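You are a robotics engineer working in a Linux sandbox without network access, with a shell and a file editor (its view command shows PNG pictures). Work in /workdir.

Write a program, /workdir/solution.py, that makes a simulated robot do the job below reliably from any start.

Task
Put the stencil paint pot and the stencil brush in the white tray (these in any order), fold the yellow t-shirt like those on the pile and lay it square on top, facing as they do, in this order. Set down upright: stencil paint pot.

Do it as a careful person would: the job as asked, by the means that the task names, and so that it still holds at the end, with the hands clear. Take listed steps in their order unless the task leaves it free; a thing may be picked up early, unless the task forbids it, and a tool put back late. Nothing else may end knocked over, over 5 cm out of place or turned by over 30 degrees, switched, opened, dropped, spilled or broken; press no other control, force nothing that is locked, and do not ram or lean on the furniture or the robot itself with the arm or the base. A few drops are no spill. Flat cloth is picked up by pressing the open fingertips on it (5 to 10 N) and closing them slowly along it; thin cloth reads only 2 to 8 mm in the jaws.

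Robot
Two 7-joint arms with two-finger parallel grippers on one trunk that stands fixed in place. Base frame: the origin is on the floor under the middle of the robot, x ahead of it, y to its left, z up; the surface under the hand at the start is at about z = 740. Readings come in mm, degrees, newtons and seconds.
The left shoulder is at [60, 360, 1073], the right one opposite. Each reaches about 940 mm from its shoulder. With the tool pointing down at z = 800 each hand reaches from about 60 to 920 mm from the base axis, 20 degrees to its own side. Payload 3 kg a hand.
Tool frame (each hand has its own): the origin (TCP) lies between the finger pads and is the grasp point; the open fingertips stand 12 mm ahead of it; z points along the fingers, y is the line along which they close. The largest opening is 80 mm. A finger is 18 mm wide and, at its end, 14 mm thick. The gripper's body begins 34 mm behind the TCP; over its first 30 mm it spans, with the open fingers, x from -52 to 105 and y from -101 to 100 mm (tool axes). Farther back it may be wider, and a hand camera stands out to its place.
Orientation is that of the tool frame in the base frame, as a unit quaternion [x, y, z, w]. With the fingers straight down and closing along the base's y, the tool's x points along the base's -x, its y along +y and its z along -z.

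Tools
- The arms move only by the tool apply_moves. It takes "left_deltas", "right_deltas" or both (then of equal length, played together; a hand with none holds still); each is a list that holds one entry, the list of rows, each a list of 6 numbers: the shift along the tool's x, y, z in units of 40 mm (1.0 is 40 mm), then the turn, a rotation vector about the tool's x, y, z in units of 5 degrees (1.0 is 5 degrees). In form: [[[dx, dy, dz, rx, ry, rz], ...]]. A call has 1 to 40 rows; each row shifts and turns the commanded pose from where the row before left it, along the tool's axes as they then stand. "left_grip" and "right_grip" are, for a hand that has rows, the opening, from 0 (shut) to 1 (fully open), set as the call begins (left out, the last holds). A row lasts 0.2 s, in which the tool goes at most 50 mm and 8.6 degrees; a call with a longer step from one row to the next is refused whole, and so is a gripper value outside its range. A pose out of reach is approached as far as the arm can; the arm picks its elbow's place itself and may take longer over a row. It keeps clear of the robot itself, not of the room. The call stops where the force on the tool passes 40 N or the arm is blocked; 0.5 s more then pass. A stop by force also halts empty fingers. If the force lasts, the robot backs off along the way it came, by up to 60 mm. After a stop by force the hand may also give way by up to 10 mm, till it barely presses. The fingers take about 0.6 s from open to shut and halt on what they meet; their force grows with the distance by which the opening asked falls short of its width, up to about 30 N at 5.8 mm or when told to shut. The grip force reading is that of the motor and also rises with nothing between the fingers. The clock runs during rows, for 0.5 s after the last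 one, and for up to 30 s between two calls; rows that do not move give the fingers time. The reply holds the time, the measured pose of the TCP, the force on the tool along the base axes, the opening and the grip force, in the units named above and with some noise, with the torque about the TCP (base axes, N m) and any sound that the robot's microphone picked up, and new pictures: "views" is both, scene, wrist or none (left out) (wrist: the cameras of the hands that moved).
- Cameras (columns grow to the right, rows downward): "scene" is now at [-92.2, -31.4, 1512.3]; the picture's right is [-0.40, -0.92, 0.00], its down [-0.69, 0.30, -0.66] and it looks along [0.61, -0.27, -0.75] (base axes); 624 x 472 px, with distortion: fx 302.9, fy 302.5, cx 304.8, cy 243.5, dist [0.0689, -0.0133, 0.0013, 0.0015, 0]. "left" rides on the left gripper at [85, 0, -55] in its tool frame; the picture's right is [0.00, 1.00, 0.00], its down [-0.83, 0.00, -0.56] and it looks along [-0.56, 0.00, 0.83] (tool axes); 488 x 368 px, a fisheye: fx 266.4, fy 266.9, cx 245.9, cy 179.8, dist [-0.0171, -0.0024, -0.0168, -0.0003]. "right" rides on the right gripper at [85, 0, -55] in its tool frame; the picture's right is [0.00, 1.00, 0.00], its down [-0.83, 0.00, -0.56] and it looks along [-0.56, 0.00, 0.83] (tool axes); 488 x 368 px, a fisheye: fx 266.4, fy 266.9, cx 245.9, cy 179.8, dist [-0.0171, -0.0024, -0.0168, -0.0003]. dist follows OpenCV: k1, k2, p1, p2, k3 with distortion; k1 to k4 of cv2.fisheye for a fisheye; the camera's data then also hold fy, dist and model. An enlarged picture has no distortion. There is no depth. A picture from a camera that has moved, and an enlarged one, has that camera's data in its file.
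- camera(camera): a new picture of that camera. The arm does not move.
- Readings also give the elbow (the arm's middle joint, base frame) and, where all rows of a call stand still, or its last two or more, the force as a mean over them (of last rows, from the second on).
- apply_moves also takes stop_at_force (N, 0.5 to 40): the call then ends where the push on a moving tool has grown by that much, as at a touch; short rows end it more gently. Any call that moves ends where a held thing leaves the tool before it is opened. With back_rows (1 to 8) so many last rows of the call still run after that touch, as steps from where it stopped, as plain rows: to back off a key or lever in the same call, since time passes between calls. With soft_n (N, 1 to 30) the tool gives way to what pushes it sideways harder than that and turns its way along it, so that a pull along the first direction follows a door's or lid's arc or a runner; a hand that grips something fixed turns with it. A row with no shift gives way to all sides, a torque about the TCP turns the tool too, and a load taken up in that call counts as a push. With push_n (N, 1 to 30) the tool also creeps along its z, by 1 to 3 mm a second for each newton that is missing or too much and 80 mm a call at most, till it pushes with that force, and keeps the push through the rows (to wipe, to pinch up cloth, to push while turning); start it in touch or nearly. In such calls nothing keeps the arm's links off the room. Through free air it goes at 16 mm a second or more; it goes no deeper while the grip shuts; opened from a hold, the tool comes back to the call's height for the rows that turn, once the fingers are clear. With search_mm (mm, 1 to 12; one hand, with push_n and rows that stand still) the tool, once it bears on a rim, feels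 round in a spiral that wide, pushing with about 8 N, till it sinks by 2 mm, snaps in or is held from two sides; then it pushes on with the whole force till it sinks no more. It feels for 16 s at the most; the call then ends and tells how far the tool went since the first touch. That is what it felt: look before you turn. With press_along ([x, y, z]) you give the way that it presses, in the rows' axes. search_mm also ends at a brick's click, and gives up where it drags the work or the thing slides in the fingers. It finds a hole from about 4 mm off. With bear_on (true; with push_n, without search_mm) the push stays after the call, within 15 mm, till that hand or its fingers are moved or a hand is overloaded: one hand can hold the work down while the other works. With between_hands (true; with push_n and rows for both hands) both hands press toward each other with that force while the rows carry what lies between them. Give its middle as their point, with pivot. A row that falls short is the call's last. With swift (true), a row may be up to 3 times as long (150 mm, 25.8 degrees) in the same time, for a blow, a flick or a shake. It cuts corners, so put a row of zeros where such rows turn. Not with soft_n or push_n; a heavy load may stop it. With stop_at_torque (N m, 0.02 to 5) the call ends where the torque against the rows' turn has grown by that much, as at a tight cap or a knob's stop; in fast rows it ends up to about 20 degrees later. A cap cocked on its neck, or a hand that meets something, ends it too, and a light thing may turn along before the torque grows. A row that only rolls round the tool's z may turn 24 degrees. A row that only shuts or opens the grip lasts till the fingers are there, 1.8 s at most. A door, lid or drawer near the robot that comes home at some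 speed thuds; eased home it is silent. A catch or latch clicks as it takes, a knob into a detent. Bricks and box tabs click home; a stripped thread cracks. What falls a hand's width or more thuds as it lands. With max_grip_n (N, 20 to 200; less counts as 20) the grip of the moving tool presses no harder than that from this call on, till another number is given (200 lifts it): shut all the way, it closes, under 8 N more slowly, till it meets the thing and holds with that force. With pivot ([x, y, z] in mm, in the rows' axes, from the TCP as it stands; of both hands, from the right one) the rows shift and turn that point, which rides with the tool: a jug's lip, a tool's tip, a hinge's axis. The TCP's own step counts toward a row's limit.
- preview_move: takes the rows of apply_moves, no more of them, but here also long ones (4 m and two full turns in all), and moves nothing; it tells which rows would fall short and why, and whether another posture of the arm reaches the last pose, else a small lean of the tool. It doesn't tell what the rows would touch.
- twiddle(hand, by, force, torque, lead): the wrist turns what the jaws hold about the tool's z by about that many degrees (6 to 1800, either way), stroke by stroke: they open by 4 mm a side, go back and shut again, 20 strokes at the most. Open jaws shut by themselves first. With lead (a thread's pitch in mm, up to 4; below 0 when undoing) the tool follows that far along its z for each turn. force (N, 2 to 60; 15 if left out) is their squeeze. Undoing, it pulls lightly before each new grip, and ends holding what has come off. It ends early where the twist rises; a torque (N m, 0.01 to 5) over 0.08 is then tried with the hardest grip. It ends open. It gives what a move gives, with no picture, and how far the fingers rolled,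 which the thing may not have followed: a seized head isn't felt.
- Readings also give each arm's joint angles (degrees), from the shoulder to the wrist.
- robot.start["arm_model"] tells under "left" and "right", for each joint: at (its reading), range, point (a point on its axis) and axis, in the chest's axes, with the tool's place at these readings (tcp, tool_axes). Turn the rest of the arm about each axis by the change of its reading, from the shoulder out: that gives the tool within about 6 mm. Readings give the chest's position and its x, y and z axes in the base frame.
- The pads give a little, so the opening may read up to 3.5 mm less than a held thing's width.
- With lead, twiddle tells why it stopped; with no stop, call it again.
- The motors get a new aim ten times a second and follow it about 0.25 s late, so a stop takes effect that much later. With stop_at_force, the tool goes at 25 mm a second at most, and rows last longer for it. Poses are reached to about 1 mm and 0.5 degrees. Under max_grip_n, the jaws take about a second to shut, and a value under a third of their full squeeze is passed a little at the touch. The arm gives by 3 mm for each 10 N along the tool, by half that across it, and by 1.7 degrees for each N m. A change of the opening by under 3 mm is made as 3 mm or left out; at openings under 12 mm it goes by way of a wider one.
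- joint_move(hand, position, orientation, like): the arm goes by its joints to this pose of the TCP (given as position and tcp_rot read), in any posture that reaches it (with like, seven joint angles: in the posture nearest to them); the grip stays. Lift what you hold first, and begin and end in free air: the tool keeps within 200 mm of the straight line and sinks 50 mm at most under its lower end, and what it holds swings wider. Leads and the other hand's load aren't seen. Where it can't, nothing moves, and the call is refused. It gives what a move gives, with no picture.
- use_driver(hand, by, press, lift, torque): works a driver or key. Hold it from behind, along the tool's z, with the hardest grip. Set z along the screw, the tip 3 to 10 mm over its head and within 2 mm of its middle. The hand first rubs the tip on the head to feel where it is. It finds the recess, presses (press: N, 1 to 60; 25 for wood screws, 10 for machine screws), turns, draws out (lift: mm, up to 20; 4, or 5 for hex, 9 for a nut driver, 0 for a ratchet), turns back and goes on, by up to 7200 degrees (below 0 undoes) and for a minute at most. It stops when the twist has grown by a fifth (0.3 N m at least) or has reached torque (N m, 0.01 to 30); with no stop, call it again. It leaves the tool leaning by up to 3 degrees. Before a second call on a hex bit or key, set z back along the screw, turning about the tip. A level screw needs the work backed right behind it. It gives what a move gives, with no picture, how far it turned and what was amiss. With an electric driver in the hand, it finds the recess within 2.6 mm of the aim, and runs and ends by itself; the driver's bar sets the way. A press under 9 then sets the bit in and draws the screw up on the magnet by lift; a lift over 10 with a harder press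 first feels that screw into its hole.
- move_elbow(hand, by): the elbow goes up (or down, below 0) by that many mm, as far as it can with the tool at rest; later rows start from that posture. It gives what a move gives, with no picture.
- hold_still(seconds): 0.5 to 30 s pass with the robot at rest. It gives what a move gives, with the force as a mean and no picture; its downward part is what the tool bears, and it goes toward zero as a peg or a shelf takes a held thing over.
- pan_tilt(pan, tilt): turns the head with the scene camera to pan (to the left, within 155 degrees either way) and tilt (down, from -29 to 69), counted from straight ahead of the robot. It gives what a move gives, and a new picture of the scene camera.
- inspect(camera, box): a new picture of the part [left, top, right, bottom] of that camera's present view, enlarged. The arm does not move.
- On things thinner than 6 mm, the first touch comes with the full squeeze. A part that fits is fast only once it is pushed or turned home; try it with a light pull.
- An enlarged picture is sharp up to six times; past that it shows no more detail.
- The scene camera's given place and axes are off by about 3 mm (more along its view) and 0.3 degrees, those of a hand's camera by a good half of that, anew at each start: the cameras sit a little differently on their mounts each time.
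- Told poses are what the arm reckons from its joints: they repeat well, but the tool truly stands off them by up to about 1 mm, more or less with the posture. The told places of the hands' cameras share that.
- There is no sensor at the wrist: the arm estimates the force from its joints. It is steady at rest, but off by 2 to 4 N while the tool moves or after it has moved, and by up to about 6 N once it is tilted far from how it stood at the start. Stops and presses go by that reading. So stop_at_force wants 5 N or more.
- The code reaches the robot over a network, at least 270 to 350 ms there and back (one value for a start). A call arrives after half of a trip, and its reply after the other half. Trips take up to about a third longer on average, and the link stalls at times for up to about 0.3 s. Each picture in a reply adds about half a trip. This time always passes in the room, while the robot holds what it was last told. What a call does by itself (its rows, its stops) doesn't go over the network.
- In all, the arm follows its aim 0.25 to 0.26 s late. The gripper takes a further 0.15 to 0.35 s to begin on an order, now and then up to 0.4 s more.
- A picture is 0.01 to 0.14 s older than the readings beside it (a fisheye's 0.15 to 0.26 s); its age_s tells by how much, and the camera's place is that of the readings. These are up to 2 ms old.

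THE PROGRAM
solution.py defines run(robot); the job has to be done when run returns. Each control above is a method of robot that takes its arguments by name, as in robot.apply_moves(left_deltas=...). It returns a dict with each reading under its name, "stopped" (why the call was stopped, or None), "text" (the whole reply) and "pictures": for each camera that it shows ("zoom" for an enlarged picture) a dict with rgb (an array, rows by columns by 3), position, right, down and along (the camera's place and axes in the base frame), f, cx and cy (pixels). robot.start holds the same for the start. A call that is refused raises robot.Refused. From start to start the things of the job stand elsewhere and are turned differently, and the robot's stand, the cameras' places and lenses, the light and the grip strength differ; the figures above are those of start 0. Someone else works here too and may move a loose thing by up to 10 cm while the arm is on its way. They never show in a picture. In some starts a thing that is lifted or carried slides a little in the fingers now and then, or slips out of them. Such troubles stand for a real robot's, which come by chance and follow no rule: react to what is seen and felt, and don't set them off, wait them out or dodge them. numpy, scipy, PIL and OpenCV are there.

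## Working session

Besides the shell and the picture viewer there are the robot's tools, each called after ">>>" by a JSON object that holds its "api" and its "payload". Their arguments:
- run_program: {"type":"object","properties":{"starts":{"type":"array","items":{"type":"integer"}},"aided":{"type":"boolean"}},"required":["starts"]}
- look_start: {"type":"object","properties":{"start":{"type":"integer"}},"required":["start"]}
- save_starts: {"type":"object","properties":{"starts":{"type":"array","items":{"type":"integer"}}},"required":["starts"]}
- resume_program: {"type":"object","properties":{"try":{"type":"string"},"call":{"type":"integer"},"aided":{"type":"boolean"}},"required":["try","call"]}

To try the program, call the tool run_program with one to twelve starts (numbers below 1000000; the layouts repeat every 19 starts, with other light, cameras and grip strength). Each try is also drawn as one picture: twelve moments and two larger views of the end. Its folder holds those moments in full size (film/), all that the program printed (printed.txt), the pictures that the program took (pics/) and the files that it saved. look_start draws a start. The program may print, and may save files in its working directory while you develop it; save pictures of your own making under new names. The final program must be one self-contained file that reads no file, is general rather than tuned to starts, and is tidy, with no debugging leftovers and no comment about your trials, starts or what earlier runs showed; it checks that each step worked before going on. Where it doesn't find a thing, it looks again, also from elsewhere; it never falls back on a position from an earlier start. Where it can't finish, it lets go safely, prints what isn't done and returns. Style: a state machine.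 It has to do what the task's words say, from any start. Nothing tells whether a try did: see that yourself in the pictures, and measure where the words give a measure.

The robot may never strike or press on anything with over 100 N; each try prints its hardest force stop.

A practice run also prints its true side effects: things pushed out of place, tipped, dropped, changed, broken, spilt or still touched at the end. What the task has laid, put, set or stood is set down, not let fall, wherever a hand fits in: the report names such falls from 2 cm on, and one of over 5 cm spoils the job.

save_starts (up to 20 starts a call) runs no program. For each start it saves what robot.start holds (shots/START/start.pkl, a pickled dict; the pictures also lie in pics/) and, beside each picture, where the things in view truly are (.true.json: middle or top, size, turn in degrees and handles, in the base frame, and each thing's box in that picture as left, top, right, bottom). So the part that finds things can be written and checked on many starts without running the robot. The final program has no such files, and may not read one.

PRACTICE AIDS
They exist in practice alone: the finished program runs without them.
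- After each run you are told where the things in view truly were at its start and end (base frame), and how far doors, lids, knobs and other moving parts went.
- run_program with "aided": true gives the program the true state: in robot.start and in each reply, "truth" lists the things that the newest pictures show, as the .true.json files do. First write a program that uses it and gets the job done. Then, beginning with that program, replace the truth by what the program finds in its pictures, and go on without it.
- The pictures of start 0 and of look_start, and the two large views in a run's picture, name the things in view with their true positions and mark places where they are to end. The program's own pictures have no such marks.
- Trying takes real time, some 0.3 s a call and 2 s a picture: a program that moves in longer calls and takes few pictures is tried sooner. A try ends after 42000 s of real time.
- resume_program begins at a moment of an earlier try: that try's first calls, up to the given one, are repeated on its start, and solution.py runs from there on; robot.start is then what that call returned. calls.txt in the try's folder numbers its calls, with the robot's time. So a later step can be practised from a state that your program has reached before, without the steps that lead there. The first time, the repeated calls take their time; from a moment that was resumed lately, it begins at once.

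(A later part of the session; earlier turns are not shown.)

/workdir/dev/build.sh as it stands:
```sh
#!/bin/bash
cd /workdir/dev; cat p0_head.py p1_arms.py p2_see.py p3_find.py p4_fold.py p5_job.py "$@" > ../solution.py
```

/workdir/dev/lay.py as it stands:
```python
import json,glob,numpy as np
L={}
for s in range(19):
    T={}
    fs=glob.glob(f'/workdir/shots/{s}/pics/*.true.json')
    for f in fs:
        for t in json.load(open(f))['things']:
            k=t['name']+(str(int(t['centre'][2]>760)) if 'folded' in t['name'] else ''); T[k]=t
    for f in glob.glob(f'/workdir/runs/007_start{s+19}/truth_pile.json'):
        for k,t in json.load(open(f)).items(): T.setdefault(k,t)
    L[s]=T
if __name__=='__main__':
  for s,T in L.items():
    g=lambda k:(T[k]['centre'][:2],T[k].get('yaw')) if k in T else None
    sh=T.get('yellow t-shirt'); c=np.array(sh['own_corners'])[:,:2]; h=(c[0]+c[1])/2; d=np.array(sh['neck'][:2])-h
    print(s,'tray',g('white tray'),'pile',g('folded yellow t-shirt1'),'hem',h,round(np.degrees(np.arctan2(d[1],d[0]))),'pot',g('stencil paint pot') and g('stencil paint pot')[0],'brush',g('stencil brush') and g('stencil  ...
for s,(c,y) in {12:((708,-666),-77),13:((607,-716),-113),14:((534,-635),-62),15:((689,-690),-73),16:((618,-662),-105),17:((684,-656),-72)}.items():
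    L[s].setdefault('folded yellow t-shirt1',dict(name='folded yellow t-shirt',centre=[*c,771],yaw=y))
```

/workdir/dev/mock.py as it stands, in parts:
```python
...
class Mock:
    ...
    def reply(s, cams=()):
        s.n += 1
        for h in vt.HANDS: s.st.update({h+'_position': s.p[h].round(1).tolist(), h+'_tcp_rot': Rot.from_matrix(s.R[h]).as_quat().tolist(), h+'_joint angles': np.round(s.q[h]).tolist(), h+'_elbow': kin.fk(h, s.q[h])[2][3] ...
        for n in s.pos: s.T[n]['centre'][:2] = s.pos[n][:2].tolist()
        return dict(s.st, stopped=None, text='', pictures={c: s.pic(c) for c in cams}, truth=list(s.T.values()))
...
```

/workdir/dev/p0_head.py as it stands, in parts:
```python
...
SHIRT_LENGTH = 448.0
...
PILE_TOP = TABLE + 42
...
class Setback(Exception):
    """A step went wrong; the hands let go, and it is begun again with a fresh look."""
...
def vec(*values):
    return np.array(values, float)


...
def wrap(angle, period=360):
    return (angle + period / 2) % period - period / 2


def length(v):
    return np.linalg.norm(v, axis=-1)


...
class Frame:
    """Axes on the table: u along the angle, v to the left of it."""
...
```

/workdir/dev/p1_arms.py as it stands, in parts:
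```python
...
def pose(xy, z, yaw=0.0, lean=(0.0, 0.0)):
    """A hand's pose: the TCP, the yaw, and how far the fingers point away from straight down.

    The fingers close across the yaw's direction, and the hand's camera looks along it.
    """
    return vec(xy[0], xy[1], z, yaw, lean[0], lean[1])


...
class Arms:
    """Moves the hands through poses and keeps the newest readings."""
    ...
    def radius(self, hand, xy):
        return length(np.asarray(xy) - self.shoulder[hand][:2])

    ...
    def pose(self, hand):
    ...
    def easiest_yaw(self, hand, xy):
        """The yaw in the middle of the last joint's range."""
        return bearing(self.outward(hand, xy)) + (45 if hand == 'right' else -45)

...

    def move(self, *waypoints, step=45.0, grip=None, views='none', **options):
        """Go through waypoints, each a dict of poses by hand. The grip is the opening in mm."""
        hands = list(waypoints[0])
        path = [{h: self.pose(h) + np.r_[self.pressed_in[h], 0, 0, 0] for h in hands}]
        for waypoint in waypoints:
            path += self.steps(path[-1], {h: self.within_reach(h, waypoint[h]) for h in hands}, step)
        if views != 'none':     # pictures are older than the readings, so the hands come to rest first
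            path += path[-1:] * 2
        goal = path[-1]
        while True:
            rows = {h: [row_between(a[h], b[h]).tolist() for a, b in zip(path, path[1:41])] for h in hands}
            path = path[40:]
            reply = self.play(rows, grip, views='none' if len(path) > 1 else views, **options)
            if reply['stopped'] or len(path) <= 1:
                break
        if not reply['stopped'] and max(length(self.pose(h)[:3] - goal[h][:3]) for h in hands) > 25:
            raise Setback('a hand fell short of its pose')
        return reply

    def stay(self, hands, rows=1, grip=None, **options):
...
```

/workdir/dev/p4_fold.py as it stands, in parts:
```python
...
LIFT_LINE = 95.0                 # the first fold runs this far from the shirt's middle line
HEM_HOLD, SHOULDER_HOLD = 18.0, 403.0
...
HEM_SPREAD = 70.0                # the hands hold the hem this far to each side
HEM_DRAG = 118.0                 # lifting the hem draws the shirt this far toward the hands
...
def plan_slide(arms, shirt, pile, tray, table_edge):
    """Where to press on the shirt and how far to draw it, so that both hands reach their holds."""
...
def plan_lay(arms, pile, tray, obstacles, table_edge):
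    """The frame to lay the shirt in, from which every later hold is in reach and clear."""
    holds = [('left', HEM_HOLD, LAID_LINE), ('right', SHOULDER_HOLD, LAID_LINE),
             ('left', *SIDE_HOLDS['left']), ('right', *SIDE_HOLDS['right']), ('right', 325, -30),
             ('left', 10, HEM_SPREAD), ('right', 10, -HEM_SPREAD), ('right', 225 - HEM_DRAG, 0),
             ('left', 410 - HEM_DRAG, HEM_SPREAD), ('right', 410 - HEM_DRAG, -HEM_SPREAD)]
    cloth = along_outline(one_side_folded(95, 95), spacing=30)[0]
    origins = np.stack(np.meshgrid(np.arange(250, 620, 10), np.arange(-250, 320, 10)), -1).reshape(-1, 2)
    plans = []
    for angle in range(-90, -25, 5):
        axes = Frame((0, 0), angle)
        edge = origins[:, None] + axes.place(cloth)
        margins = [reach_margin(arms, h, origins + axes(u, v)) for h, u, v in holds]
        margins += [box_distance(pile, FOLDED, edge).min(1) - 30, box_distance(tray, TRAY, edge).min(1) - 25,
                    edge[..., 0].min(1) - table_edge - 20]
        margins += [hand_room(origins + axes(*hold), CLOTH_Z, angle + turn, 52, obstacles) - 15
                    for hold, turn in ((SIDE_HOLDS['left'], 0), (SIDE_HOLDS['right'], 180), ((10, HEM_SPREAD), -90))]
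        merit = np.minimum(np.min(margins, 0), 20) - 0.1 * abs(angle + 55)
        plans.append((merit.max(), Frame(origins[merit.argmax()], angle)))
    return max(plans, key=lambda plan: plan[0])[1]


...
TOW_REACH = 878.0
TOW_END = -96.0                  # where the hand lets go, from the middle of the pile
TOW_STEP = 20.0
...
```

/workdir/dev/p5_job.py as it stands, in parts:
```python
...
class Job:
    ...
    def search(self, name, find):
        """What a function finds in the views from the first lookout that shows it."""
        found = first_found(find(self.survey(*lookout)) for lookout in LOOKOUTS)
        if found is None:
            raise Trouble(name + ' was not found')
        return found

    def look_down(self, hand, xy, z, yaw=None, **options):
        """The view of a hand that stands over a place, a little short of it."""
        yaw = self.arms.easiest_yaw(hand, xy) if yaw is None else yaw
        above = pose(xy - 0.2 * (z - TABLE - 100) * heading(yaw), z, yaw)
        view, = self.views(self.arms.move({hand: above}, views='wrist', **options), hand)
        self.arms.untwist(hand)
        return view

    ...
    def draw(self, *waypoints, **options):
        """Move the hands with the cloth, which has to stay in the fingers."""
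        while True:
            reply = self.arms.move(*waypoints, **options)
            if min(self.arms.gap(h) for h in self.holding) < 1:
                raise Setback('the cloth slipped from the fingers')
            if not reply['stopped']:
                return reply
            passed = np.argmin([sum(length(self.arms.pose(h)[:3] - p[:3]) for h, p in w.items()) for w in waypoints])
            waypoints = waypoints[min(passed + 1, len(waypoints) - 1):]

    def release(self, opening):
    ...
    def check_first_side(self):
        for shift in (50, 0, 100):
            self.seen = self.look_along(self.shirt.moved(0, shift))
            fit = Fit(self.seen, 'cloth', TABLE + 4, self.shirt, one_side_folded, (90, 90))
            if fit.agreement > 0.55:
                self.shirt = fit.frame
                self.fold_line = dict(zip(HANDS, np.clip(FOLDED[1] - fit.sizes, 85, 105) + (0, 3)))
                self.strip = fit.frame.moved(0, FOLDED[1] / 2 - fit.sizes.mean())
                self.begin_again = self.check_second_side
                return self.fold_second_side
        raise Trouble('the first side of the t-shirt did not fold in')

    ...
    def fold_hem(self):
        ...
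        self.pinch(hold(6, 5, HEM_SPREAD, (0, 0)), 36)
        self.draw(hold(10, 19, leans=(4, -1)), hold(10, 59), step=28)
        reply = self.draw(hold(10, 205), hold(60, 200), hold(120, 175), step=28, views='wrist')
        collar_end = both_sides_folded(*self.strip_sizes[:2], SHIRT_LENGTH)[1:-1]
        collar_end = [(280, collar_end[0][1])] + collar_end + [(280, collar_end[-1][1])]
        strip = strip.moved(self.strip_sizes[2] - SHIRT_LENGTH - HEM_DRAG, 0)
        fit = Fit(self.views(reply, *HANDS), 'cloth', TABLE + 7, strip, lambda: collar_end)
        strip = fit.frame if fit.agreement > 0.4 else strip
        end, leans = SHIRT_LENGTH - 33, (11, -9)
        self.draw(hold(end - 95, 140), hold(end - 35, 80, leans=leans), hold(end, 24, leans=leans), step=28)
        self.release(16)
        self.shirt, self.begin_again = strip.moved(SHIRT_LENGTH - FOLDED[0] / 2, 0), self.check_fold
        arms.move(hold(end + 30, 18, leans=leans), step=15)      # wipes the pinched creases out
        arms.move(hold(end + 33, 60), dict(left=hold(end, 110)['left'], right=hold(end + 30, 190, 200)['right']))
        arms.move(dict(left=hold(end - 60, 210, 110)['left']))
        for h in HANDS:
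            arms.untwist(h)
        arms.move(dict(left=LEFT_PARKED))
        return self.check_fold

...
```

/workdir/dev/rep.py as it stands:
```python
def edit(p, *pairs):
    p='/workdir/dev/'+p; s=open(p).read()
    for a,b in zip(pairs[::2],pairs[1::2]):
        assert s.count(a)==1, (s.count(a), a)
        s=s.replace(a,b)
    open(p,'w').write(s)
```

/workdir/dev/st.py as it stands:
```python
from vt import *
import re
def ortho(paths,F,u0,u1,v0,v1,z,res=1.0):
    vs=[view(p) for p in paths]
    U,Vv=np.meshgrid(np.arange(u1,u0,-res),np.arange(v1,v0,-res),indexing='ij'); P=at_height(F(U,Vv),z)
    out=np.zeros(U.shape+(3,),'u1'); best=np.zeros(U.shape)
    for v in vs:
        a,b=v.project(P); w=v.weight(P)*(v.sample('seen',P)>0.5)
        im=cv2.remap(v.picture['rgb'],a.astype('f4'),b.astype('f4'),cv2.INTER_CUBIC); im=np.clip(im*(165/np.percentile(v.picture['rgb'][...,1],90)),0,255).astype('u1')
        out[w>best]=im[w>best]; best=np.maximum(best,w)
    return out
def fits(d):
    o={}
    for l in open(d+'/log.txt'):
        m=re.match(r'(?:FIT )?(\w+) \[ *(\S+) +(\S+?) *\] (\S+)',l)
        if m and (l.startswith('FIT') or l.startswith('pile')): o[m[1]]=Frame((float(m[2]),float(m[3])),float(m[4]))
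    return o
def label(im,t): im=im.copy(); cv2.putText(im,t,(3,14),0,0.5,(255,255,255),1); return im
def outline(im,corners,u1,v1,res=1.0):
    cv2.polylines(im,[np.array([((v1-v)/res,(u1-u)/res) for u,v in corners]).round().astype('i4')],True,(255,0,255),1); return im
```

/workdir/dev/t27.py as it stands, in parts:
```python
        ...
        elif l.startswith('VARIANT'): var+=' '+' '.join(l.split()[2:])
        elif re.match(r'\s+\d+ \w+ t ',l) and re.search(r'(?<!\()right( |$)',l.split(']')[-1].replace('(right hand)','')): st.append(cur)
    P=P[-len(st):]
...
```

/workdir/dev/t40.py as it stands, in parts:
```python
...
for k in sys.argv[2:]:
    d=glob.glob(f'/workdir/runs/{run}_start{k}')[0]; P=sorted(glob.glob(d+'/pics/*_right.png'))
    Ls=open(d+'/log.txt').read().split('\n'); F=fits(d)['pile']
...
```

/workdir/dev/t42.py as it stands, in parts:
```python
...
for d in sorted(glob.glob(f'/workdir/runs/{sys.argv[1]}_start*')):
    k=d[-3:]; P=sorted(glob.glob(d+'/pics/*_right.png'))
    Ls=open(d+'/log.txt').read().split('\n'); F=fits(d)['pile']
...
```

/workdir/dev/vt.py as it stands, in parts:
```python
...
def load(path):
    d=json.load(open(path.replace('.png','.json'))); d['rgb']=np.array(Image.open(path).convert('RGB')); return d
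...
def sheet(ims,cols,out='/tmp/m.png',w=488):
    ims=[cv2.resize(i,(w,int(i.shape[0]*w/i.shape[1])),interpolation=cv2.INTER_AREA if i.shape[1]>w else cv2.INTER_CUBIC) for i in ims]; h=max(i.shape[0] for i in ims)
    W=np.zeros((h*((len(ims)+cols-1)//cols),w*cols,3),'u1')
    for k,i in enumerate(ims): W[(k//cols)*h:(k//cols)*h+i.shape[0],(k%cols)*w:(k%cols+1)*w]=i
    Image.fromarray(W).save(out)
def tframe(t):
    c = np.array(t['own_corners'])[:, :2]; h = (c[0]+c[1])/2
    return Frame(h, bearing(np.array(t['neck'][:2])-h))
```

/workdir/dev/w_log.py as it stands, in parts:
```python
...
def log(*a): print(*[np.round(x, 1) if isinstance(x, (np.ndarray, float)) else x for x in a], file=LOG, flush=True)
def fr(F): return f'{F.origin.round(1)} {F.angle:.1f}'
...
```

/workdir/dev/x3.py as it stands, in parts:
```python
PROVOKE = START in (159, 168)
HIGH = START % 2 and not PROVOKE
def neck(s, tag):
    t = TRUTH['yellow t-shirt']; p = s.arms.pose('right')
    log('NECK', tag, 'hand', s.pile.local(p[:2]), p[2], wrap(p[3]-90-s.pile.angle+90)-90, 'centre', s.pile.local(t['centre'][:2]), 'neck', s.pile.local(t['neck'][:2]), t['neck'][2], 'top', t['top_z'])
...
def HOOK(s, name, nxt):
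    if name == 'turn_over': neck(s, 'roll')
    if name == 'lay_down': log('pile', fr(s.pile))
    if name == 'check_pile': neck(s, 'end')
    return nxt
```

```bash
cd /workdir/dev; cat > t44.py <<'EOF'
from st import *
from lay import L
import pickle
class R: pass
for k in range(19):
    r=R(); r.start=pickle.load(open(f'/workdir/shots/{k}/start.pkl','rb')); a=Arms(r)
    t=L[k].get('folded yellow t-shirt1'); P=Frame(t['centre'][:2],wrap(t['yaw']+90)); t=L[k]['white tray']; T=Frame(t['centre'][:2],t['yaw']); S=tframe(L[k]['yellow t-shirt'])
    p=plan_slide(a,S,P,T,230); w=p[1] if p else vec(0,0)
    l,rr=S(HEM_HOLD,LIFT_LINE)+w,S(SHOULDER_HOLD,LIFT_LINE)+w
    print(k,'ang %.0f'%S.angle,'way',w.round(),'left',l.round(),'r %.0f'%a.radius('left',l),'right',rr.round(),'r %.0f'%a.radius('right',rr))
EOF
python3 t44.py; grep -h -A1 -B1 NOTE ../runs/027_start162/log.txt | cut -c1-220
```

```text
0 ang 2 way [0. 0.] left [ 443. -307.] r 769 right [ 828. -296.] r 770
1 ang 13 way [-29.   6.] left [ 413. -190.] r 653 right [ 787. -103.] r 772
2 ang 15 way [-97. -26.] left [ 404. -186.] r 646 right [776. -88.] r 766
3 ang 6 way [-30.  -3.] left [ 426. -248.] r 710 right [ 808. -206.] r 764
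4 ang 0 way [-30.  -0.] left [ 413. -152.] r 622 right [ 798. -150.] r 768
5 ang 9 way [-160.    3.] left [ 403. -153.] r 617 right [783. -94.] r 771
6 ang 4 way [-40.  -3.] left [ 427. -234.] r 699 right [ 811. -205.] r 767
7 ang 6 way [0. 0.] left [ 404. -172.] r 633 right [ 787. -132.] r 762
8 ang 3 way [-90.  -4.] left [ 436. -243.] r 710 right [ 820. -225.] r 772
9 ang 1 way [-40.  -1.] left [394. -90.] r 561 right [779. -85.] r 770
10 ang 12 way [0. 0.] left [ 438. -216.] r 689 right [ 815. -139.] r 787
11 ang 10 way [-59. -10.] left [ 411. -174.] r 639 right [ 790. -110.] r 772
12 ang 5 way [-108.   20.] left [ 419. -192.] r 659 right [ 802. -160.] r 769
13 ang 2 way [-40.  -1.] left [ 424. -205.] r 673 right [ 809. -192.] r 768
14 ang 9 way [-30.  -5.] left [ 416. -220.] r 681 right [ 796. -158.] r 763
15 ang -7 way [-100.    4.] left [ 429. -141.] r 623 right [ 811. -189.] r 770
16 ang 5 way [-94.  34.] left [ 438. -273.] r 737 right [ 822. -239.] r 771
17 ang 6 way [-40.  -4.] left [ 419. -193.] r 660 right [ 801. -151.] r 770
18 ang -1 way [-86.  51.] left [391. -82.] r 552 right [776. -86.] r 767
   28 apply t 74.0 w148 | l 440 -207 867 12 0 0 F-0.4 gap 44.5 q [ 42  39  17 -15  48] el [ 170 1270] | r 812 -132 861 193 0 0 F2.6 gap 44.9 q [  0  64  31 -30  68] el [-315 1146]  right left
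   NOTE left hand out of reach, approached as far as the arm can: row 25 (row 25: the arm would meet the other arm; short by 12.0 mm and 0.0 degrees)
   29 apply t 75.8 w151 | l 436 -218 796 13 -0 -0 F0.0 gap 44.5 q [ 42  48  17 -18  43] el [ 151 1229] | r 813 -133 796 193 0 -0 F1.9 gap 44.9 q [  2  71  30 -31  64] el [-308 1108] 
```

```bash
cd /workdir/dev; rm -f /tmp/m.png; cat > t45.py <<'EOF'
# strip, hem lift, package, final
from st import *
import sys
run=sys.argv[1]; ims=[]
for k in sys.argv[2:]:
    d=f'/workdir/runs/{run}_start{k}'; F=fits(d); P=sorted(glob.glob(d+'/pics/*_right.png')); L=open(d+'/log.txt').read().split('\n')
    st=[]; cur=None
    for l in L:
        if l.startswith('STATE'): cur=l.split()[1]
        elif re.match(r'\s+\d+ \w+ t ',l) and re.search(r'(?<!\()right( |$)',l.split(']')[-1].replace('(right hand)','')): st.append(cur)
    P=P[-len(st):]; g=lambda n,i=0:[p for p,s in zip(P,st) if s==n][i]
    p=g('check_second_side',-1); ims.append(label(ortho([p,p.replace('right','left')],F['B'],-20,470,-200,200,750,res=1.2),k))
    ims.append(ortho([g('check_fold')],F['package'],-170,170,-140,140,756,res=0.8))
    ims.append(load(g('draw_on',-1))['rgb'][:,150:460])
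    ims.append(ortho([P[-1]],F['pile'],-170,170,-140,140,800,res=0.8))
sheet(ims,8,w=200) if len(ims)>12 else sheet(ims,4,w=330)
EOF
python3 t45.py 028 169 171 172
```

```text
(no output)
```

View /tmp/m.png

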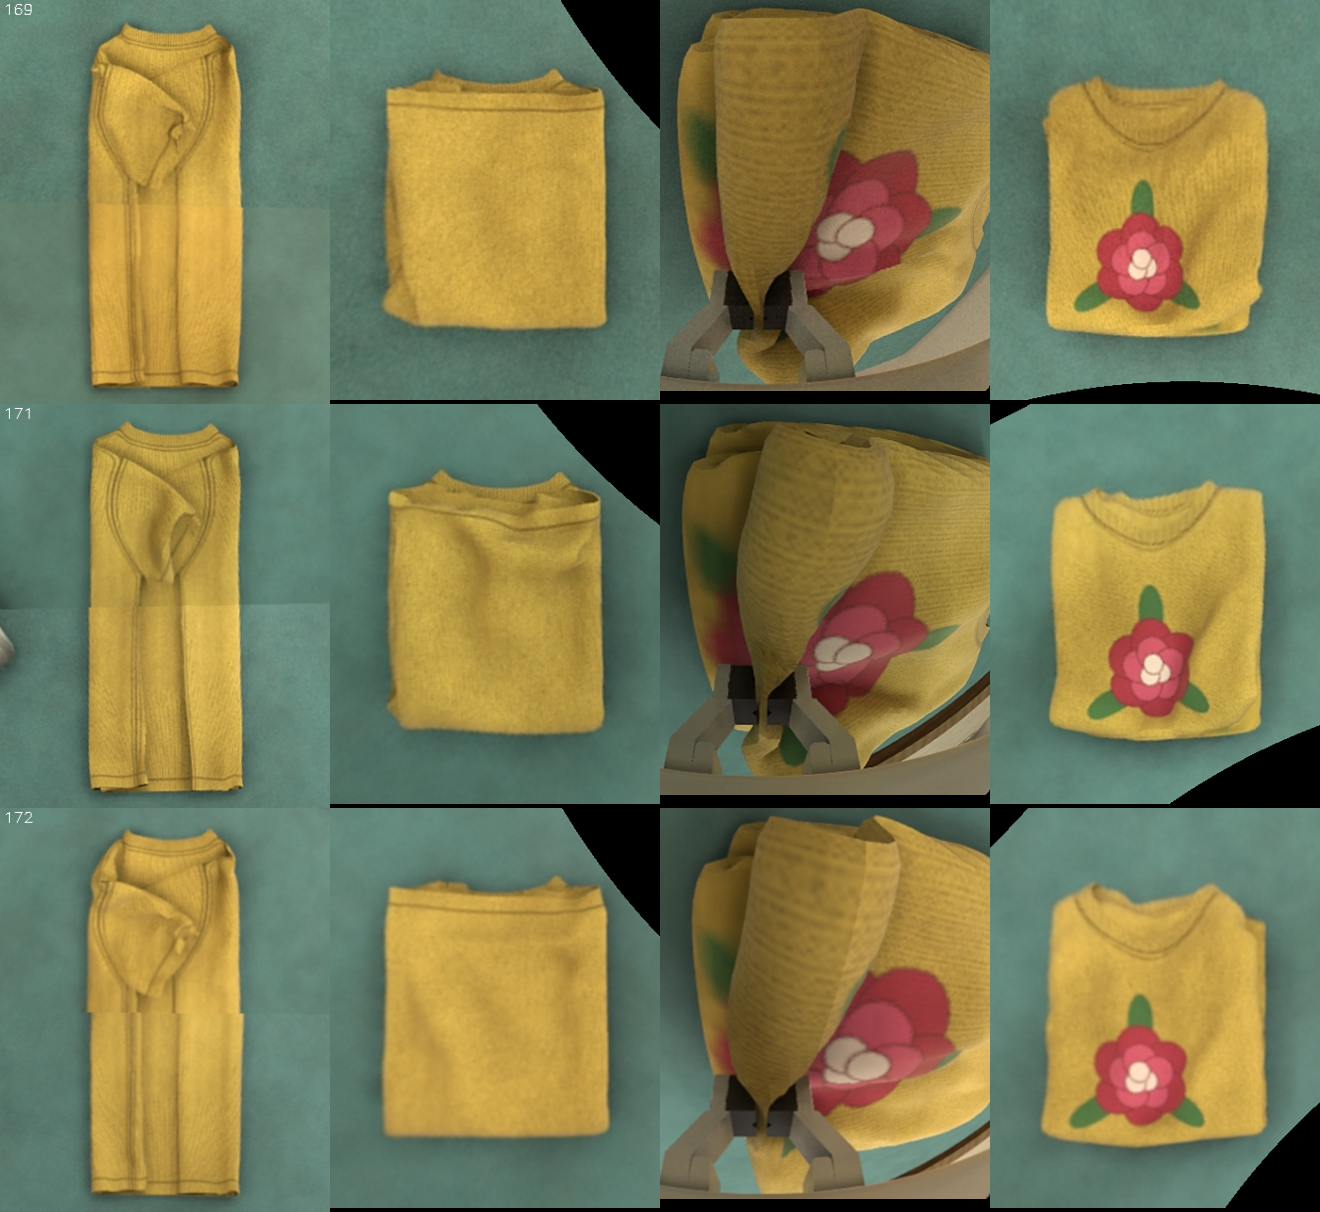

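```bash
cd /workdir/dev; cp p5_job.py old/p5_028.py; cp p4_fold.py old/p4_028.py; cp p1_arms.py old/p1_028.py; cat ../runs/02[1578]_*/printed.txt | sort | uniq -c | sort -rn | head; python3 - <<'EOF'
from rep import edit
edit('p5_job.py','end, leans = SHIRT_LENGTH - 33, (11, -9)','end, leans = SHIRT_LENGTH - 49, (11, -9)')
edit('p4_fold.py','TOW_END = -96.0 ','TOW_END = -101.0')
edit('p4_fold.py',"""('left', 410 - HEM_DRAG, HEM_SPREAD), ('right', 410 - HEM_DRAG, -HEM_SPREAD)""","""('left', 410 - HEM_DRAG, HEM_SPREAD), ('right', 410 - HEM_DRAG, -HEM_SPREAD)""")
edit('p1_arms.py','''    def move(self, *waypoints, step=45.0, grip=None, views='none', **options):''','''    def ahead(self, waypoints):
        """The waypoints that remain after the one nearest to the hands, at least the last."""
        nearest = np.argmin([sum(length(self.pose(h)[:3] - p[:3]) for h, p in w.items()) for w in waypoints])
        return waypoints[nearest + 1:] or waypoints[-1:]

    def move(self, *waypoints, step=45.0, grip=None, views='none', tries=3, **options):''')
edit('p1_arms.py','''        if not reply['stopped'] and max(length(self.pose(h)[:3] - goal[h][:3]) for h in hands) > 25:
            raise Setback('a hand fell short of its pose')
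        return reply
''','''        if reply['stopped'] or max(length(self.pose(h)[:3] - goal[h][:3]) for h in hands) < 25:
            return reply
        if tries == 1:
            raise Setback('a hand fell short of its pose')
        return self.move(*self.ahead(waypoints), step=step, grip=grip, views=views, tries=tries - 1, **options)
''')
edit('p5_job.py','''            passed = np.argmin([sum(length(self.arms.pose(h)[:3] - p[:3]) for h, p in w.items()) for w in waypoints])
            waypoints = waypoints[min(passed + 1, len(waypoints) - 1):]
''','''            waypoints = self.arms.ahead(waypoints)
''')
s=open('x3.py').read()
s=s.replace("PROVOKE = START in (159, 168)\nHIGH = START % 2 and not PROVOKE","PROVOKE = False\nHIGH = START % 4 < 2")
s=s.replace("    if name == 'lay_down': log('pile', fr(s.pile))\n","""    if name == 'lay_down':
        log('pile', fr(s.pile))
        for op in ((pat, wipe) if START % 2 else (wipe, pat)):
            s.look_down('right', s.pile.origin, 1050); neck(s, 'pre_' + op.__name__); log('TRUTH', TRUTH.get('yellow t-shirt')); op(s)
""")
s+='''
def yaw_of(s): return s.arms.easiest_yaw('right', s.pile.origin) + wrap(s.pile.angle - s.arms.easiest_yaw('right', s.pile.origin), 180)
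def pat(s):
    a, P = s.arms, s.pile; yaw = yaw_of(s)
    for u, v, opening in ((-40, 0, 80), (-75, -25, 60), (-75, 25, 60)):
        a.move(dict(right=pose(P(u, v), PILE_TOP + 85, yaw)), dict(right=pose(P(u, v), PILE_TOP + 26, yaw)), grip=opening, step=35)
        a.move(dict(right=pose(P(u, v), PILE_TOP + 85, yaw)))
def wipe(s):
    a, P = s.arms, s.pile; yaw = yaw_of(s); z = PILE_TOP + 12 + 25
    for side in (-1, 1):
        a.move(dict(right=pose(P(-25, 0), z + 50, yaw)), dict(right=pose(P(-25, 0), z, yaw)), grip=30, step=35)
        a.move(dict(right=pose(P(-92, side * 72), z, yaw)), dict(right=pose(P(-98, side * 80), z + 50, yaw)), step=20)
'''
open('x4.py','w').write(s)
EOF
./build.sh w_log.py x4.py; ./mk.sh 188 189 190 191 192 193 194 195 196 197 198 199 | grep -v -E "^(Stopping|Not done)"
```

```text
     27 Done.
     21 Not done: lay the t-shirt square on the pile
      9 Stopping: the t-shirt does not lie square on the pile
      2 Setback: the stencil paint pot slipped from the fingers
      2 Setback: the arm was stopped in row 13 (left hand): the arm was blocked (forearm on something outside); the commanded pose is now the measured one
      1 Setback: the arm was stopped in row 9 (right hand): the force on the tool passed its limit at 77 N (the readings are from after the stop); the commanded pose is now the measured one
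      1 Setback: the arm was stopped in row 9 (left hand): the force on the tool passed its limit at 83 N (the readings are from after the stop); the commanded pose is now the measured one
      1 Setback: the arm was stopped in row 8 (right hand): the force on the tool passed its limit at 40 N (the readings are from after the stop); the commanded pose is now the measured one
      1 Setback: the arm was stopped in row 13 (left hand): the arm was blocked; the commanded pose is now the measured one
      1 Setback: the arm was stopped in row 12 (left hand): the arm was blocked (forearm on something outside); the commanded pose is now the measured one
start 188 calls 107 t 221 elbow y (387, 107, 1398) z (1103, 84, 'right')
start 189 calls 107 t 220 elbow y (430, 107, 1392) z (1101, 84, 'right')
start 190 calls 104 t 218 elbow y (390, 104, 1398) z (1078, 80, 'right')
start 191 calls 107 t 219 elbow y (404, 107, 1397) z (1098, 84, 'right')
start 192 calls 107 t 219 elbow y (382, 107, 1399) z (1094, 84, 'right')
start 193 calls 105 t 222 elbow y (359, 105, 1399) z (1077, 82, 'right')
start 194 calls 104 t 212 elbow y (384, 104, 1399) z (1107, 82, 'right')
start 195 calls 105 t 215 elbow y (385, 105, 1399) z (1092, 82, 'right')
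start 196 calls 107 t 224 elbow y (406, 107, 1396) z (1077, 84, 'right')
start 197 calls 102 t 211 elbow y (425, 102, 1393) z (1106, 30, 'right')
start 198 calls 108 t 221 elbow y (376, 108, 1399) z (1098, 85, 'right')
start 199 calls 107 t 224 elbow y (409, 107, 1396) z (1108, 37, 'right')
```

```bash
cd /workdir; grep -l "the arm was" runs/02[1578]_*/printed.txt
```

```text
runs/021_start133/printed.txt
runs/021_start136/printed.txt
runs/021_start139/printed.txt
runs/021_start141/printed.txt
runs/025_start149/printed.txt
```

>>> {"api": "run_program", "payload": {"starts": [188,189,190,191,192,193,194,195,196,197,198,199], "aided": true}}

```text
start 188: the program ran to its end; ended at 268 s after 104 calls; force stops 0; side effects: none; picture: runs/029_start188/film.png
truly, at the start (base frame, mm): stencil paint pot middle [592.0, 118.0, 766.0], turned -104.0 degrees; white tray inside top [744.0, 296.0, 744.0], turned 160.0 degrees; stencil brush middle [514.0, 212.0, 782.0], turned -119.0 degrees; yellow t-shirt middle [681.0, -260.0, 742.0], its own corners (two of the hem, then the upper outer ends) [[433.0, -120.0, 742.0], [469.0, -451.0, 742.0], [823.0, -498.0, 743.0], [767.0, 3.0, 743.0]], the middle of its top edge [883.0, -238.0, 742.0], 100% lying open; white tray middle [744.0, 296.0, 760.0], turned 160.0 degrees
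truly, at the end (base frame, mm): stencil paint pot middle [751.0, 271.0, 770.0], turned -55.0 degrees; white tray inside top [744.0, 296.0, 744.0], turned 160.0 degrees; stencil brush middle [715.0, 341.0, 786.0], turned -122.0 degrees; yellow t-shirt middle [675.0, -666.0, 793.0], its own corners (two of the hem, then the upper outer ends) [[745.0, -609.0, 784.0], [773.0, -689.0, 787.0], [689.0, -617.0, 790.0], [741.0, -712.0, 801.0]], the middle of its top edge [791.0, -625.0, 783.0], 29% lying open; folded yellow t-shirt middle [683.0, -656.0, 771.0], turned -72.0 degrees; folded yellow t-shirt middle [693.0, -646.0, 750.0], turned -75.0 degrees; white tray middle [744.0, 296.0, 760.0], turned 160.0 degrees
Stopping: the t-shirt does not lie square on the pile
Not done: lay the t-shirt square on the pile

start 189: the program ran to its end; ended at 262 s after 104 calls; force stops 0; side effects: none; picture: runs/029_start189/film.png
truly, at the start (base frame, mm): stencil paint pot middle [571.0, 301.0, 766.0], turned -41.0 degrees; white tray inside top [774.0, 205.0, 744.0], turned -103.0 degrees; stencil brush middle [494.0, 78.0, 782.0], turned 169.0 degrees; yellow t-shirt middle [689.0, -230.0, 742.0], its own corners (two of the hem, then the upper outer ends) [[460.0, -61.0, 742.0], [456.0, -394.0, 742.0], [801.0, -483.0, 743.0], [807.0, 21.0, 743.0]], the middle of its top edge [892.0, -232.0, 742.0], 100% lying open; white tray middle [774.0, 205.0, 760.0], turned -103.0 degrees; folded yellow t-shirt middle [583.0, -522.0, 771.0], turned -91.0 degrees; folded yellow t-shirt middle [593.0, -520.0, 750.0], turned -93.0 degrees
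truly, at the end (base frame, mm): stencil paint pot middle [766.0, 172.0, 770.0], turned -47.0 degrees; white tray inside top [774.0, 205.0, 744.0], turned -103.0 degrees; stencil brush middle [755.0, 250.0, 786.0], turned 174.0 degrees; yellow t-shirt middle [528.0, -518.0, 794.0], its own corners (two of the hem, then the upper outer ends) [[622.0, -470.0, 792.0], [609.0, -570.0, 789.0], [555.0, -475.0, 794.0], [569.0, -580.0, 802.0]], the middle of its top edge [649.0, -523.0, 783.0], 29% lying open; folded yellow t-shirt middle [544.0, -527.0, 771.0], turned -84.0 degrees; folded yellow t-shirt middle [565.0, -521.0, 750.0], turned -90.0 degrees; white tray middle [774.0, 205.0, 760.0], turned -103.0 degrees
Done.

start 190: the program ran to its end; ended at 267 s after 102 calls; force stops 0; side effects: none; picture: runs/029_start190/film.png
truly, at the start (base frame, mm): stencil paint pot middle [577.0, 28.0, 766.0], turned 112.0 degrees; white tray inside top [755.0, 34.0, 744.0], turned -117.0 degrees; stencil brush middle [429.0, -153.0, 782.0], turned -145.0 degrees; yellow t-shirt middle [660.0, -396.0, 742.0], its own corners (two of the hem, then the upper outer ends) [[423.0, -236.0, 742.0], [433.0, -569.0, 742.0], [781.0, -645.0, 743.0], [767.0, -140.0, 743.0]], the middle of its top edge [862.0, -390.0, 742.0], 100% lying open; white tray middle [755.0, 34.0, 760.0], turned -117.0 degrees
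truly, at the end (base frame, mm): stencil paint pot middle [742.0, 4.0, 770.0], turned 104.0 degrees; white tray inside top [755.0, 34.0, 744.0], turned -117.0 degrees; stencil brush middle [748.0, 81.0, 786.0], turned -147.0 degrees; yellow t-shirt middle [550.0, -794.0, 793.0], its own corners (two of the hem, then the upper outer ends) [[650.0, -804.0, 787.0], [625.0, -874.0, 788.0], [573.0, -771.0, 790.0], [559.0, -867.0, 795.0]], the middle of its top edge [657.0, -840.0, 783.0], 28% lying open; folded yellow t-shirt middle [572.0, -803.0, 771.0], turned -112.0 degrees; folded yellow t-shirt middle [581.0, -799.0, 750.0], turned -115.0 degrees
Done.

start 191: the program ran to its end; ended at 262 s after 107 calls; force stops 0; side effects: none; picture: runs/029_start191/film.png
truly, at the start (base frame, mm): stencil paint pot middle [467.0, 75.0, 766.0], turned 13.0 degrees; white tray inside top [764.0, 139.0, 744.0], turned -107.0 degrees; stencil brush middle [599.0, 117.0, 782.0], turned 178.0 degrees; yellow t-shirt middle [671.0, -241.0, 742.0], its own corners (two of the hem, then the upper outer ends) [[408.0, -131.0, 742.0], [484.0, -456.0, 742.0], [840.0, -460.0, 743.0], [725.0, 31.0, 743.0]], the middle of its top edge [868.0, -194.0, 742.0], 100% lying open; white tray middle [764.0, 139.0, 760.0], turned -107.0 degrees
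truly, at the end (base frame, mm): stencil paint pot middle [757.0, 105.0, 770.0], turned 15.0 degrees; white tray inside top [764.0, 139.0, 744.0], turned -107.0 degrees; stencil brush middle [750.0, 186.0, 786.0], turned -175.0 degrees; yellow t-shirt middle [534.0, -581.0, 793.0], its own corners (two of the hem, then the upper outer ends) [[625.0, -593.0, 785.0], [596.0, -655.0, 790.0], [566.0, -561.0, 796.0], [554.0, -653.0, 800.0]], the middle of its top edge [648.0, -624.0, 783.0], 29% lying open; folded yellow t-shirt middle [540.0, -590.0, 771.0], turned -115.0 degrees; folded yellow t-shirt middle [549.0, -585.0, 750.0], turned -118.0 degrees; white tray middle [764.0, 139.0, 760.0], turned -107.0 degrees
Stopping: the t-shirt does not lie square on the pile
Not done: lay the t-shirt square on the pile

start 192: the program ran to its end; ended at 256 s after 103 calls; force stops 0; side effects: none; picture: runs/029_start192/film.png
truly, at the start (base frame, mm): stencil paint pot middle [426.0, 58.0, 766.0], turned -70.0 degrees; white tray inside top [802.0, 237.0, 744.0], turned -57.0 degrees; stencil brush middle [573.0, 248.0, 782.0], turned -64.0 degrees; yellow t-shirt middle [731.0, -197.0, 742.0], its own corners (two of the hem, then the upper outer ends) [[465.0, -95.0, 742.0], [550.0, -417.0, 742.0], [906.0, -412.0, 743.0], [777.0, 76.0, 743.0]], the middle of its top edge [927.0, -145.0, 742.0], 100% lying open; white tray middle [802.0, 237.0, 760.0], turned -57.0 degrees
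truly, at the end (base frame, mm): stencil paint pot middle [821.0, 209.0, 770.0], turned -71.0 degrees; white tray inside top [802.0, 237.0, 744.0], turned -57.0 degrees; stencil brush middle [808.0, 286.0, 786.0], turned -62.0 degrees; yellow t-shirt middle [608.0, -663.0, 794.0], its own corners (two of the hem, then the upper outer ends) [[703.0, -647.0, 789.0], [681.0, -732.0, 790.0], [640.0, -641.0, 797.0], [636.0, -732.0, 801.0]], the middle of its top edge [724.0, -694.0, 779.0], 29% lying open; folded yellow t-shirt middle [610.0, -667.0, 771.0], turned -104.0 degrees; folded yellow t-shirt middle [620.0, -667.0, 750.0], turned -107.0 degrees; white tray middle [802.0, 237.0, 760.0], turned -57.0 degrees
Done.

start 193: the program ran to its end; ended at 348 s after 136 calls; force stops 0; side effects: none; picture: runs/029_start193/film.png
truly, at the start (base frame, mm): stencil paint pot middle [471.0, 50.0, 766.0], turned -8.0 degrees; white tray inside top [819.0, 114.0, 744.0], turned -71.0 degrees; stencil brush middle [609.0, 90.0, 782.0], turned -15.0 degrees; yellow t-shirt middle [678.0, -316.0, 742.0], its own corners (two of the hem, then the upper outer ends) [[430.0, -176.0, 742.0], [466.0, -507.0, 742.0], [820.0, -554.0, 743.0], [764.0, -53.0, 743.0]], the middle of its top edge [880.0, -294.0, 742.0], 100% lying open; white tray middle [819.0, 114.0, 760.0], turned -71.0 degrees
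truly, at the end (base frame, mm): stencil paint pot middle [800.0, 106.0, 770.0], turned -94.0 degrees; white tray inside top [817.0, 121.0, 744.0], turned -68.0 degrees; stencil brush middle [819.0, 165.0, 756.0], turned 132.0 degrees; yellow t-shirt middle [739.0, -752.0, 793.0], its own corners (two of the hem, then the upper outer ends) [[844.0, -701.0, 788.0], [846.0, -763.0, 793.0], [771.0, -712.0, 789.0], [770.0, -818.0, 793.0]], the middle of its top edge [844.0, -773.0, 795.0], 28% lying open; folded yellow t-shirt middle [781.0, -737.0, 771.0], turned -93.0 degrees; folded yellow t-shirt middle [791.0, -736.0, 750.0], turned -95.0 degrees
Setback: the stencil paint pot slipped from the fingers
Setback: the stencil paint pot slipped from the fingers
Setback: the stencil brush slipped from the fingers
Stopping: the t-shirt does not lie square on the pile
Not done: lay the t-shirt square on the pile

start 194: the program ran to its end; ended at 275 s after 114 calls; force stops 0; side effects: none; picture: runs/029_start194/film.png
truly, at the start (base frame, mm): stencil paint pot middle [642.0, 59.0, 766.0], turned -145.0 degrees; white tray inside top [805.0, 196.0, 744.0], turned -98.0 degrees; stencil brush middle [578.0, 274.0, 782.0], turned -46.0 degrees; yellow t-shirt middle [657.0, -246.0, 742.0], its own corners (two of the hem, then the upper outer ends) [[425.0, -80.0, 742.0], [426.0, -413.0, 742.0], [772.0, -498.0, 743.0], [771.0, 7.0, 743.0]], the middle of its top edge [860.0, -246.0, 742.0], 100% lying open; white tray middle [805.0, 196.0, 760.0], turned -98.0 degrees
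truly, at the end (base frame, mm): stencil paint pot middle [801.0, 165.0, 770.0], turned -143.0 degrees; white tray inside top [799.0, 197.0, 744.0], turned -96.0 degrees; stencil brush middle [777.0, 228.0, 756.0], turned -161.0 degrees; yellow t-shirt middle [678.0, -735.0, 794.0], its own corners (two of the hem, then the upper outer ends) [[740.0, -651.0, 790.0], [770.0, -727.0, 791.0], [689.0, -697.0, 797.0], [747.0, -766.0, 797.0]], the middle of its top edge [783.0, -674.0, 780.0], 29% lying open; folded yellow t-shirt middle [681.0, -731.0, 771.0], turned -60.0 degrees; folded yellow t-shirt middle [695.0, -722.0, 750.0], turned -66.0 degrees; white tray middle [799.0, 197.0, 760.0], turned -96.0 degrees
Setback: the stencil brush slipped from the fingers
Done.

start 195: the program ran to its end; ended at 287 s after 117 calls; force stops 0; side effects: none; picture: runs/029_start195/film.png
truly, at the start (base frame, mm): stencil paint pot middle [559.0, 21.0, 766.0], turned 111.0 degrees; white tray inside top [725.0, 159.0, 744.0], turned -73.0 degrees; stencil brush middle [583.0, 368.0, 782.0], turned -22.0 degrees; yellow t-shirt middle [788.0, -217.0, 742.0], its own corners (two of the hem, then the upper outer ends) [[534.0, -88.0, 742.0], [585.0, -417.0, 742.0], [940.0, -449.0, 743.0], [862.0, 49.0, 743.0]], the middle of its top edge [989.0, -186.0, 742.0], 100% lying open; white tray middle [725.0, 159.0, 760.0], turned -73.0 degrees
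truly, at the end (base frame, mm): stencil paint pot middle [736.0, 128.0, 770.0], turned 107.0 degrees; white tray inside top [725.0, 159.0, 744.0], turned -73.0 degrees; stencil brush middle [744.0, 206.0, 786.0], turned -25.0 degrees; yellow t-shirt middle [597.0, -550.0, 795.0], its own corners (two of the hem, then the upper outer ends) [[705.0, -522.0, 792.0], [693.0, -601.0, 790.0], [637.0, -517.0, 796.0], [619.0, -620.0, 798.0]], the middle of its top edge [705.0, -593.0, 789.0], 27% lying open; folded yellow t-shirt middle [624.0, -537.0, 771.0], turned -100.0 degrees; folded yellow t-shirt middle [634.0, -540.0, 750.0], turned -103.0 degrees; white tray middle [725.0, 159.0, 760.0], turned -73.0 degrees
Setback: the stencil paint pot slipped from the fingers
Stopping: the t-shirt does not lie square on the pile
Not done: lay the t-shirt square on the pile

start 196: the program ran to its end; ended at 261 s after 104 calls; force stops 0; side effects: none; picture: runs/029_start196/film.png
truly, at the start (base frame, mm): stencil paint pot middle [473.0, 173.0, 766.0], turned -66.0 degrees; white tray inside top [731.0, 85.0, 744.0], turned -172.0 degrees; stencil brush middle [592.0, 1.0, 782.0], turned 94.0 degrees; yellow t-shirt middle [687.0, -309.0, 742.0], its own corners (two of the hem, then the upper outer ends) [[444.0, -161.0, 742.0], [469.0, -493.0, 742.0], [821.0, -552.0, 743.0], [783.0, -49.0, 743.0]], the middle of its top edge [890.0, -294.0, 742.0], 100% lying open; white tray middle [731.0, 85.0, 760.0], turned -172.0 degrees
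truly, at the end (base frame, mm): stencil paint pot middle [723.0, 53.0, 770.0], turned -64.0 degrees; white tray inside top [731.0, 85.0, 744.0], turned -172.0 degrees; stencil brush middle [763.0, 122.0, 786.0], turned 91.0 degrees; yellow t-shirt middle [732.0, -760.0, 792.0], its own corners (two of the hem, then the upper outer ends) [[813.0, -744.0, 785.0], [798.0, -821.0, 790.0], [765.0, -732.0, 791.0], [774.0, -829.0, 798.0]], the middle of its top edge [853.0, -774.0, 771.0], 29% lying open; folded yellow t-shirt middle [729.0, -769.0, 771.0], turned -103.0 degrees; folded yellow t-shirt middle [739.0, -770.0, 750.0], turned -106.0 degrees; white tray middle [731.0, 85.0, 760.0], turned -172.0 degrees
Stopping: the t-shirt does not lie square on the pile
Not done: lay the t-shirt square on the pile

start 197: the program ran to its end; ended at 256 s after 102 calls; force stops 0; side effects: none; picture: runs/029_start197/film.png
truly, at the start (base frame, mm): stencil paint pot middle [657.0, 348.0, 766.0], turned 115.0 degrees; white tray inside top [799.0, 147.0, 744.0], turned 121.0 degrees; stencil brush middle [608.0, 134.0, 782.0], turned 122.0 degrees; yellow t-shirt middle [626.0, -244.0, 742.0], its own corners (two of the hem, then the upper outer ends) [[379.0, -102.0, 742.0], [413.0, -434.0, 742.0], [766.0, -483.0, 743.0], [714.0, 19.0, 743.0]], the middle of its top edge [828.0, -223.0, 742.0], 100% lying open; white tray middle [799.0, 147.0, 760.0], turned 121.0 degrees
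truly, at the end (base frame, mm): stencil paint pot middle [789.0, 121.0, 770.0], turned 115.0 degrees; white tray inside top [799.0, 147.0, 744.0], turned 121.0 degrees; stencil brush middle [806.0, 196.0, 786.0], turned 128.0 degrees; yellow t-shirt middle [529.0, -646.0, 794.0], its own corners (two of the hem, then the upper outer ends) [[611.0, -587.0, 792.0], [617.0, -680.0, 789.0], [546.0, -612.0, 802.0], [584.0, -696.0, 797.0]], the middle of its top edge [641.0, -619.0, 771.0], 29% lying open; folded yellow t-shirt middle [524.0, -647.0, 771.0], turned -83.0 degrees; folded yellow t-shirt middle [536.0, -638.0, 750.0], turned -86.0 degrees; white tray middle [799.0, 147.0, 760.0], turned 121.0 degrees
Stopping: the t-shirt does not lie square on the pile
Not done: lay the t-shirt square on the pile

start 198: the program ran to its end; ended at 260 s after 103 calls; force stops 0; side effects: none; picture: runs/029_start198/film.png
truly, at the start (base frame, mm): stencil paint pot middle [432.0, -70.0, 766.0], turned -68.0 degrees; white tray inside top [739.0, 60.0, 744.0], turned -83.0 degrees; stencil brush middle [530.0, 245.0, 782.0], turned 38.0 degrees; yellow t-shirt middle [743.0, -324.0, 742.0], its own corners (two of the hem, then the upper outer ends) [[504.0, -168.0, 742.0], [520.0, -501.0, 742.0], [870.0, -570.0, 743.0], [846.0, -66.0, 743.0]], the middle of its top edge [946.0, -314.0, 742.0], 100% lying open; white tray middle [739.0, 60.0, 760.0], turned -83.0 degrees
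truly, at the end (base frame, mm): stencil paint pot middle [746.0, 30.0, 770.0], turned -73.0 degrees; white tray inside top [739.0, 60.0, 744.0], turned -83.0 degrees; stencil brush middle [761.0, 103.0, 786.0], turned 42.0 degrees; yellow t-shirt middle [606.0, -686.0, 794.0], its own corners (two of the hem, then the upper outer ends) [[702.0, -656.0, 788.0], [696.0, -734.0, 791.0], [627.0, -653.0, 798.0], [647.0, -751.0, 802.0]], the middle of its top edge [729.0, -694.0, 782.0], 29% lying open; folded yellow t-shirt middle [616.0, -688.0, 771.0], turned -95.0 degrees; folded yellow t-shirt middle [626.0, -690.0, 750.0], turned -98.0 degrees
Done.

start 199: the program ran to its end; ended at 268 s after 105 calls; force stops 0; side effects: none; picture: runs/029_start199/film.png
truly, at the start (base frame, mm): stencil paint pot middle [481.0, 235.0, 766.0], turned -61.0 degrees; white tray inside top [711.0, 219.0, 744.0], turned -81.0 degrees; stencil brush middle [418.0, 282.0, 782.0], turned -26.0 degrees; yellow t-shirt middle [649.0, -182.0, 742.0], its own corners (two of the hem, then the upper outer ends) [[415.0, -19.0, 742.0], [420.0, -351.0, 742.0], [767.0, -432.0, 743.0], [759.0, 72.0, 743.0]], the middle of its top edge [852.0, -179.0, 742.0], 100% lying open; white tray middle [711.0, 219.0, 760.0], turned -81.0 degrees
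truly, at the end (base frame, mm): stencil paint pot middle [719.0, 190.0, 770.0], turned 63.0 degrees; white tray inside top [711.0, 219.0, 744.0], turned -81.0 degrees; stencil brush middle [733.0, 262.0, 786.0], turned -27.0 degrees; yellow t-shirt middle [668.0, -679.0, 794.0], its own corners (two of the hem, then the upper outer ends) [[719.0, -597.0, 792.0], [759.0, -648.0, 790.0], [661.0, -635.0, 791.0], [739.0, -704.0, 797.0]], the middle of its top edge [760.0, -601.0, 781.0], 29% lying open; folded yellow t-shirt middle [678.0, -681.0, 771.0], turned -54.0 degrees; folded yellow t-shirt middle [697.0, -664.0, 750.0], turned -58.0 degrees; white tray middle [711.0, 219.0, 760.0], turned -81.0 degrees
Done.
```

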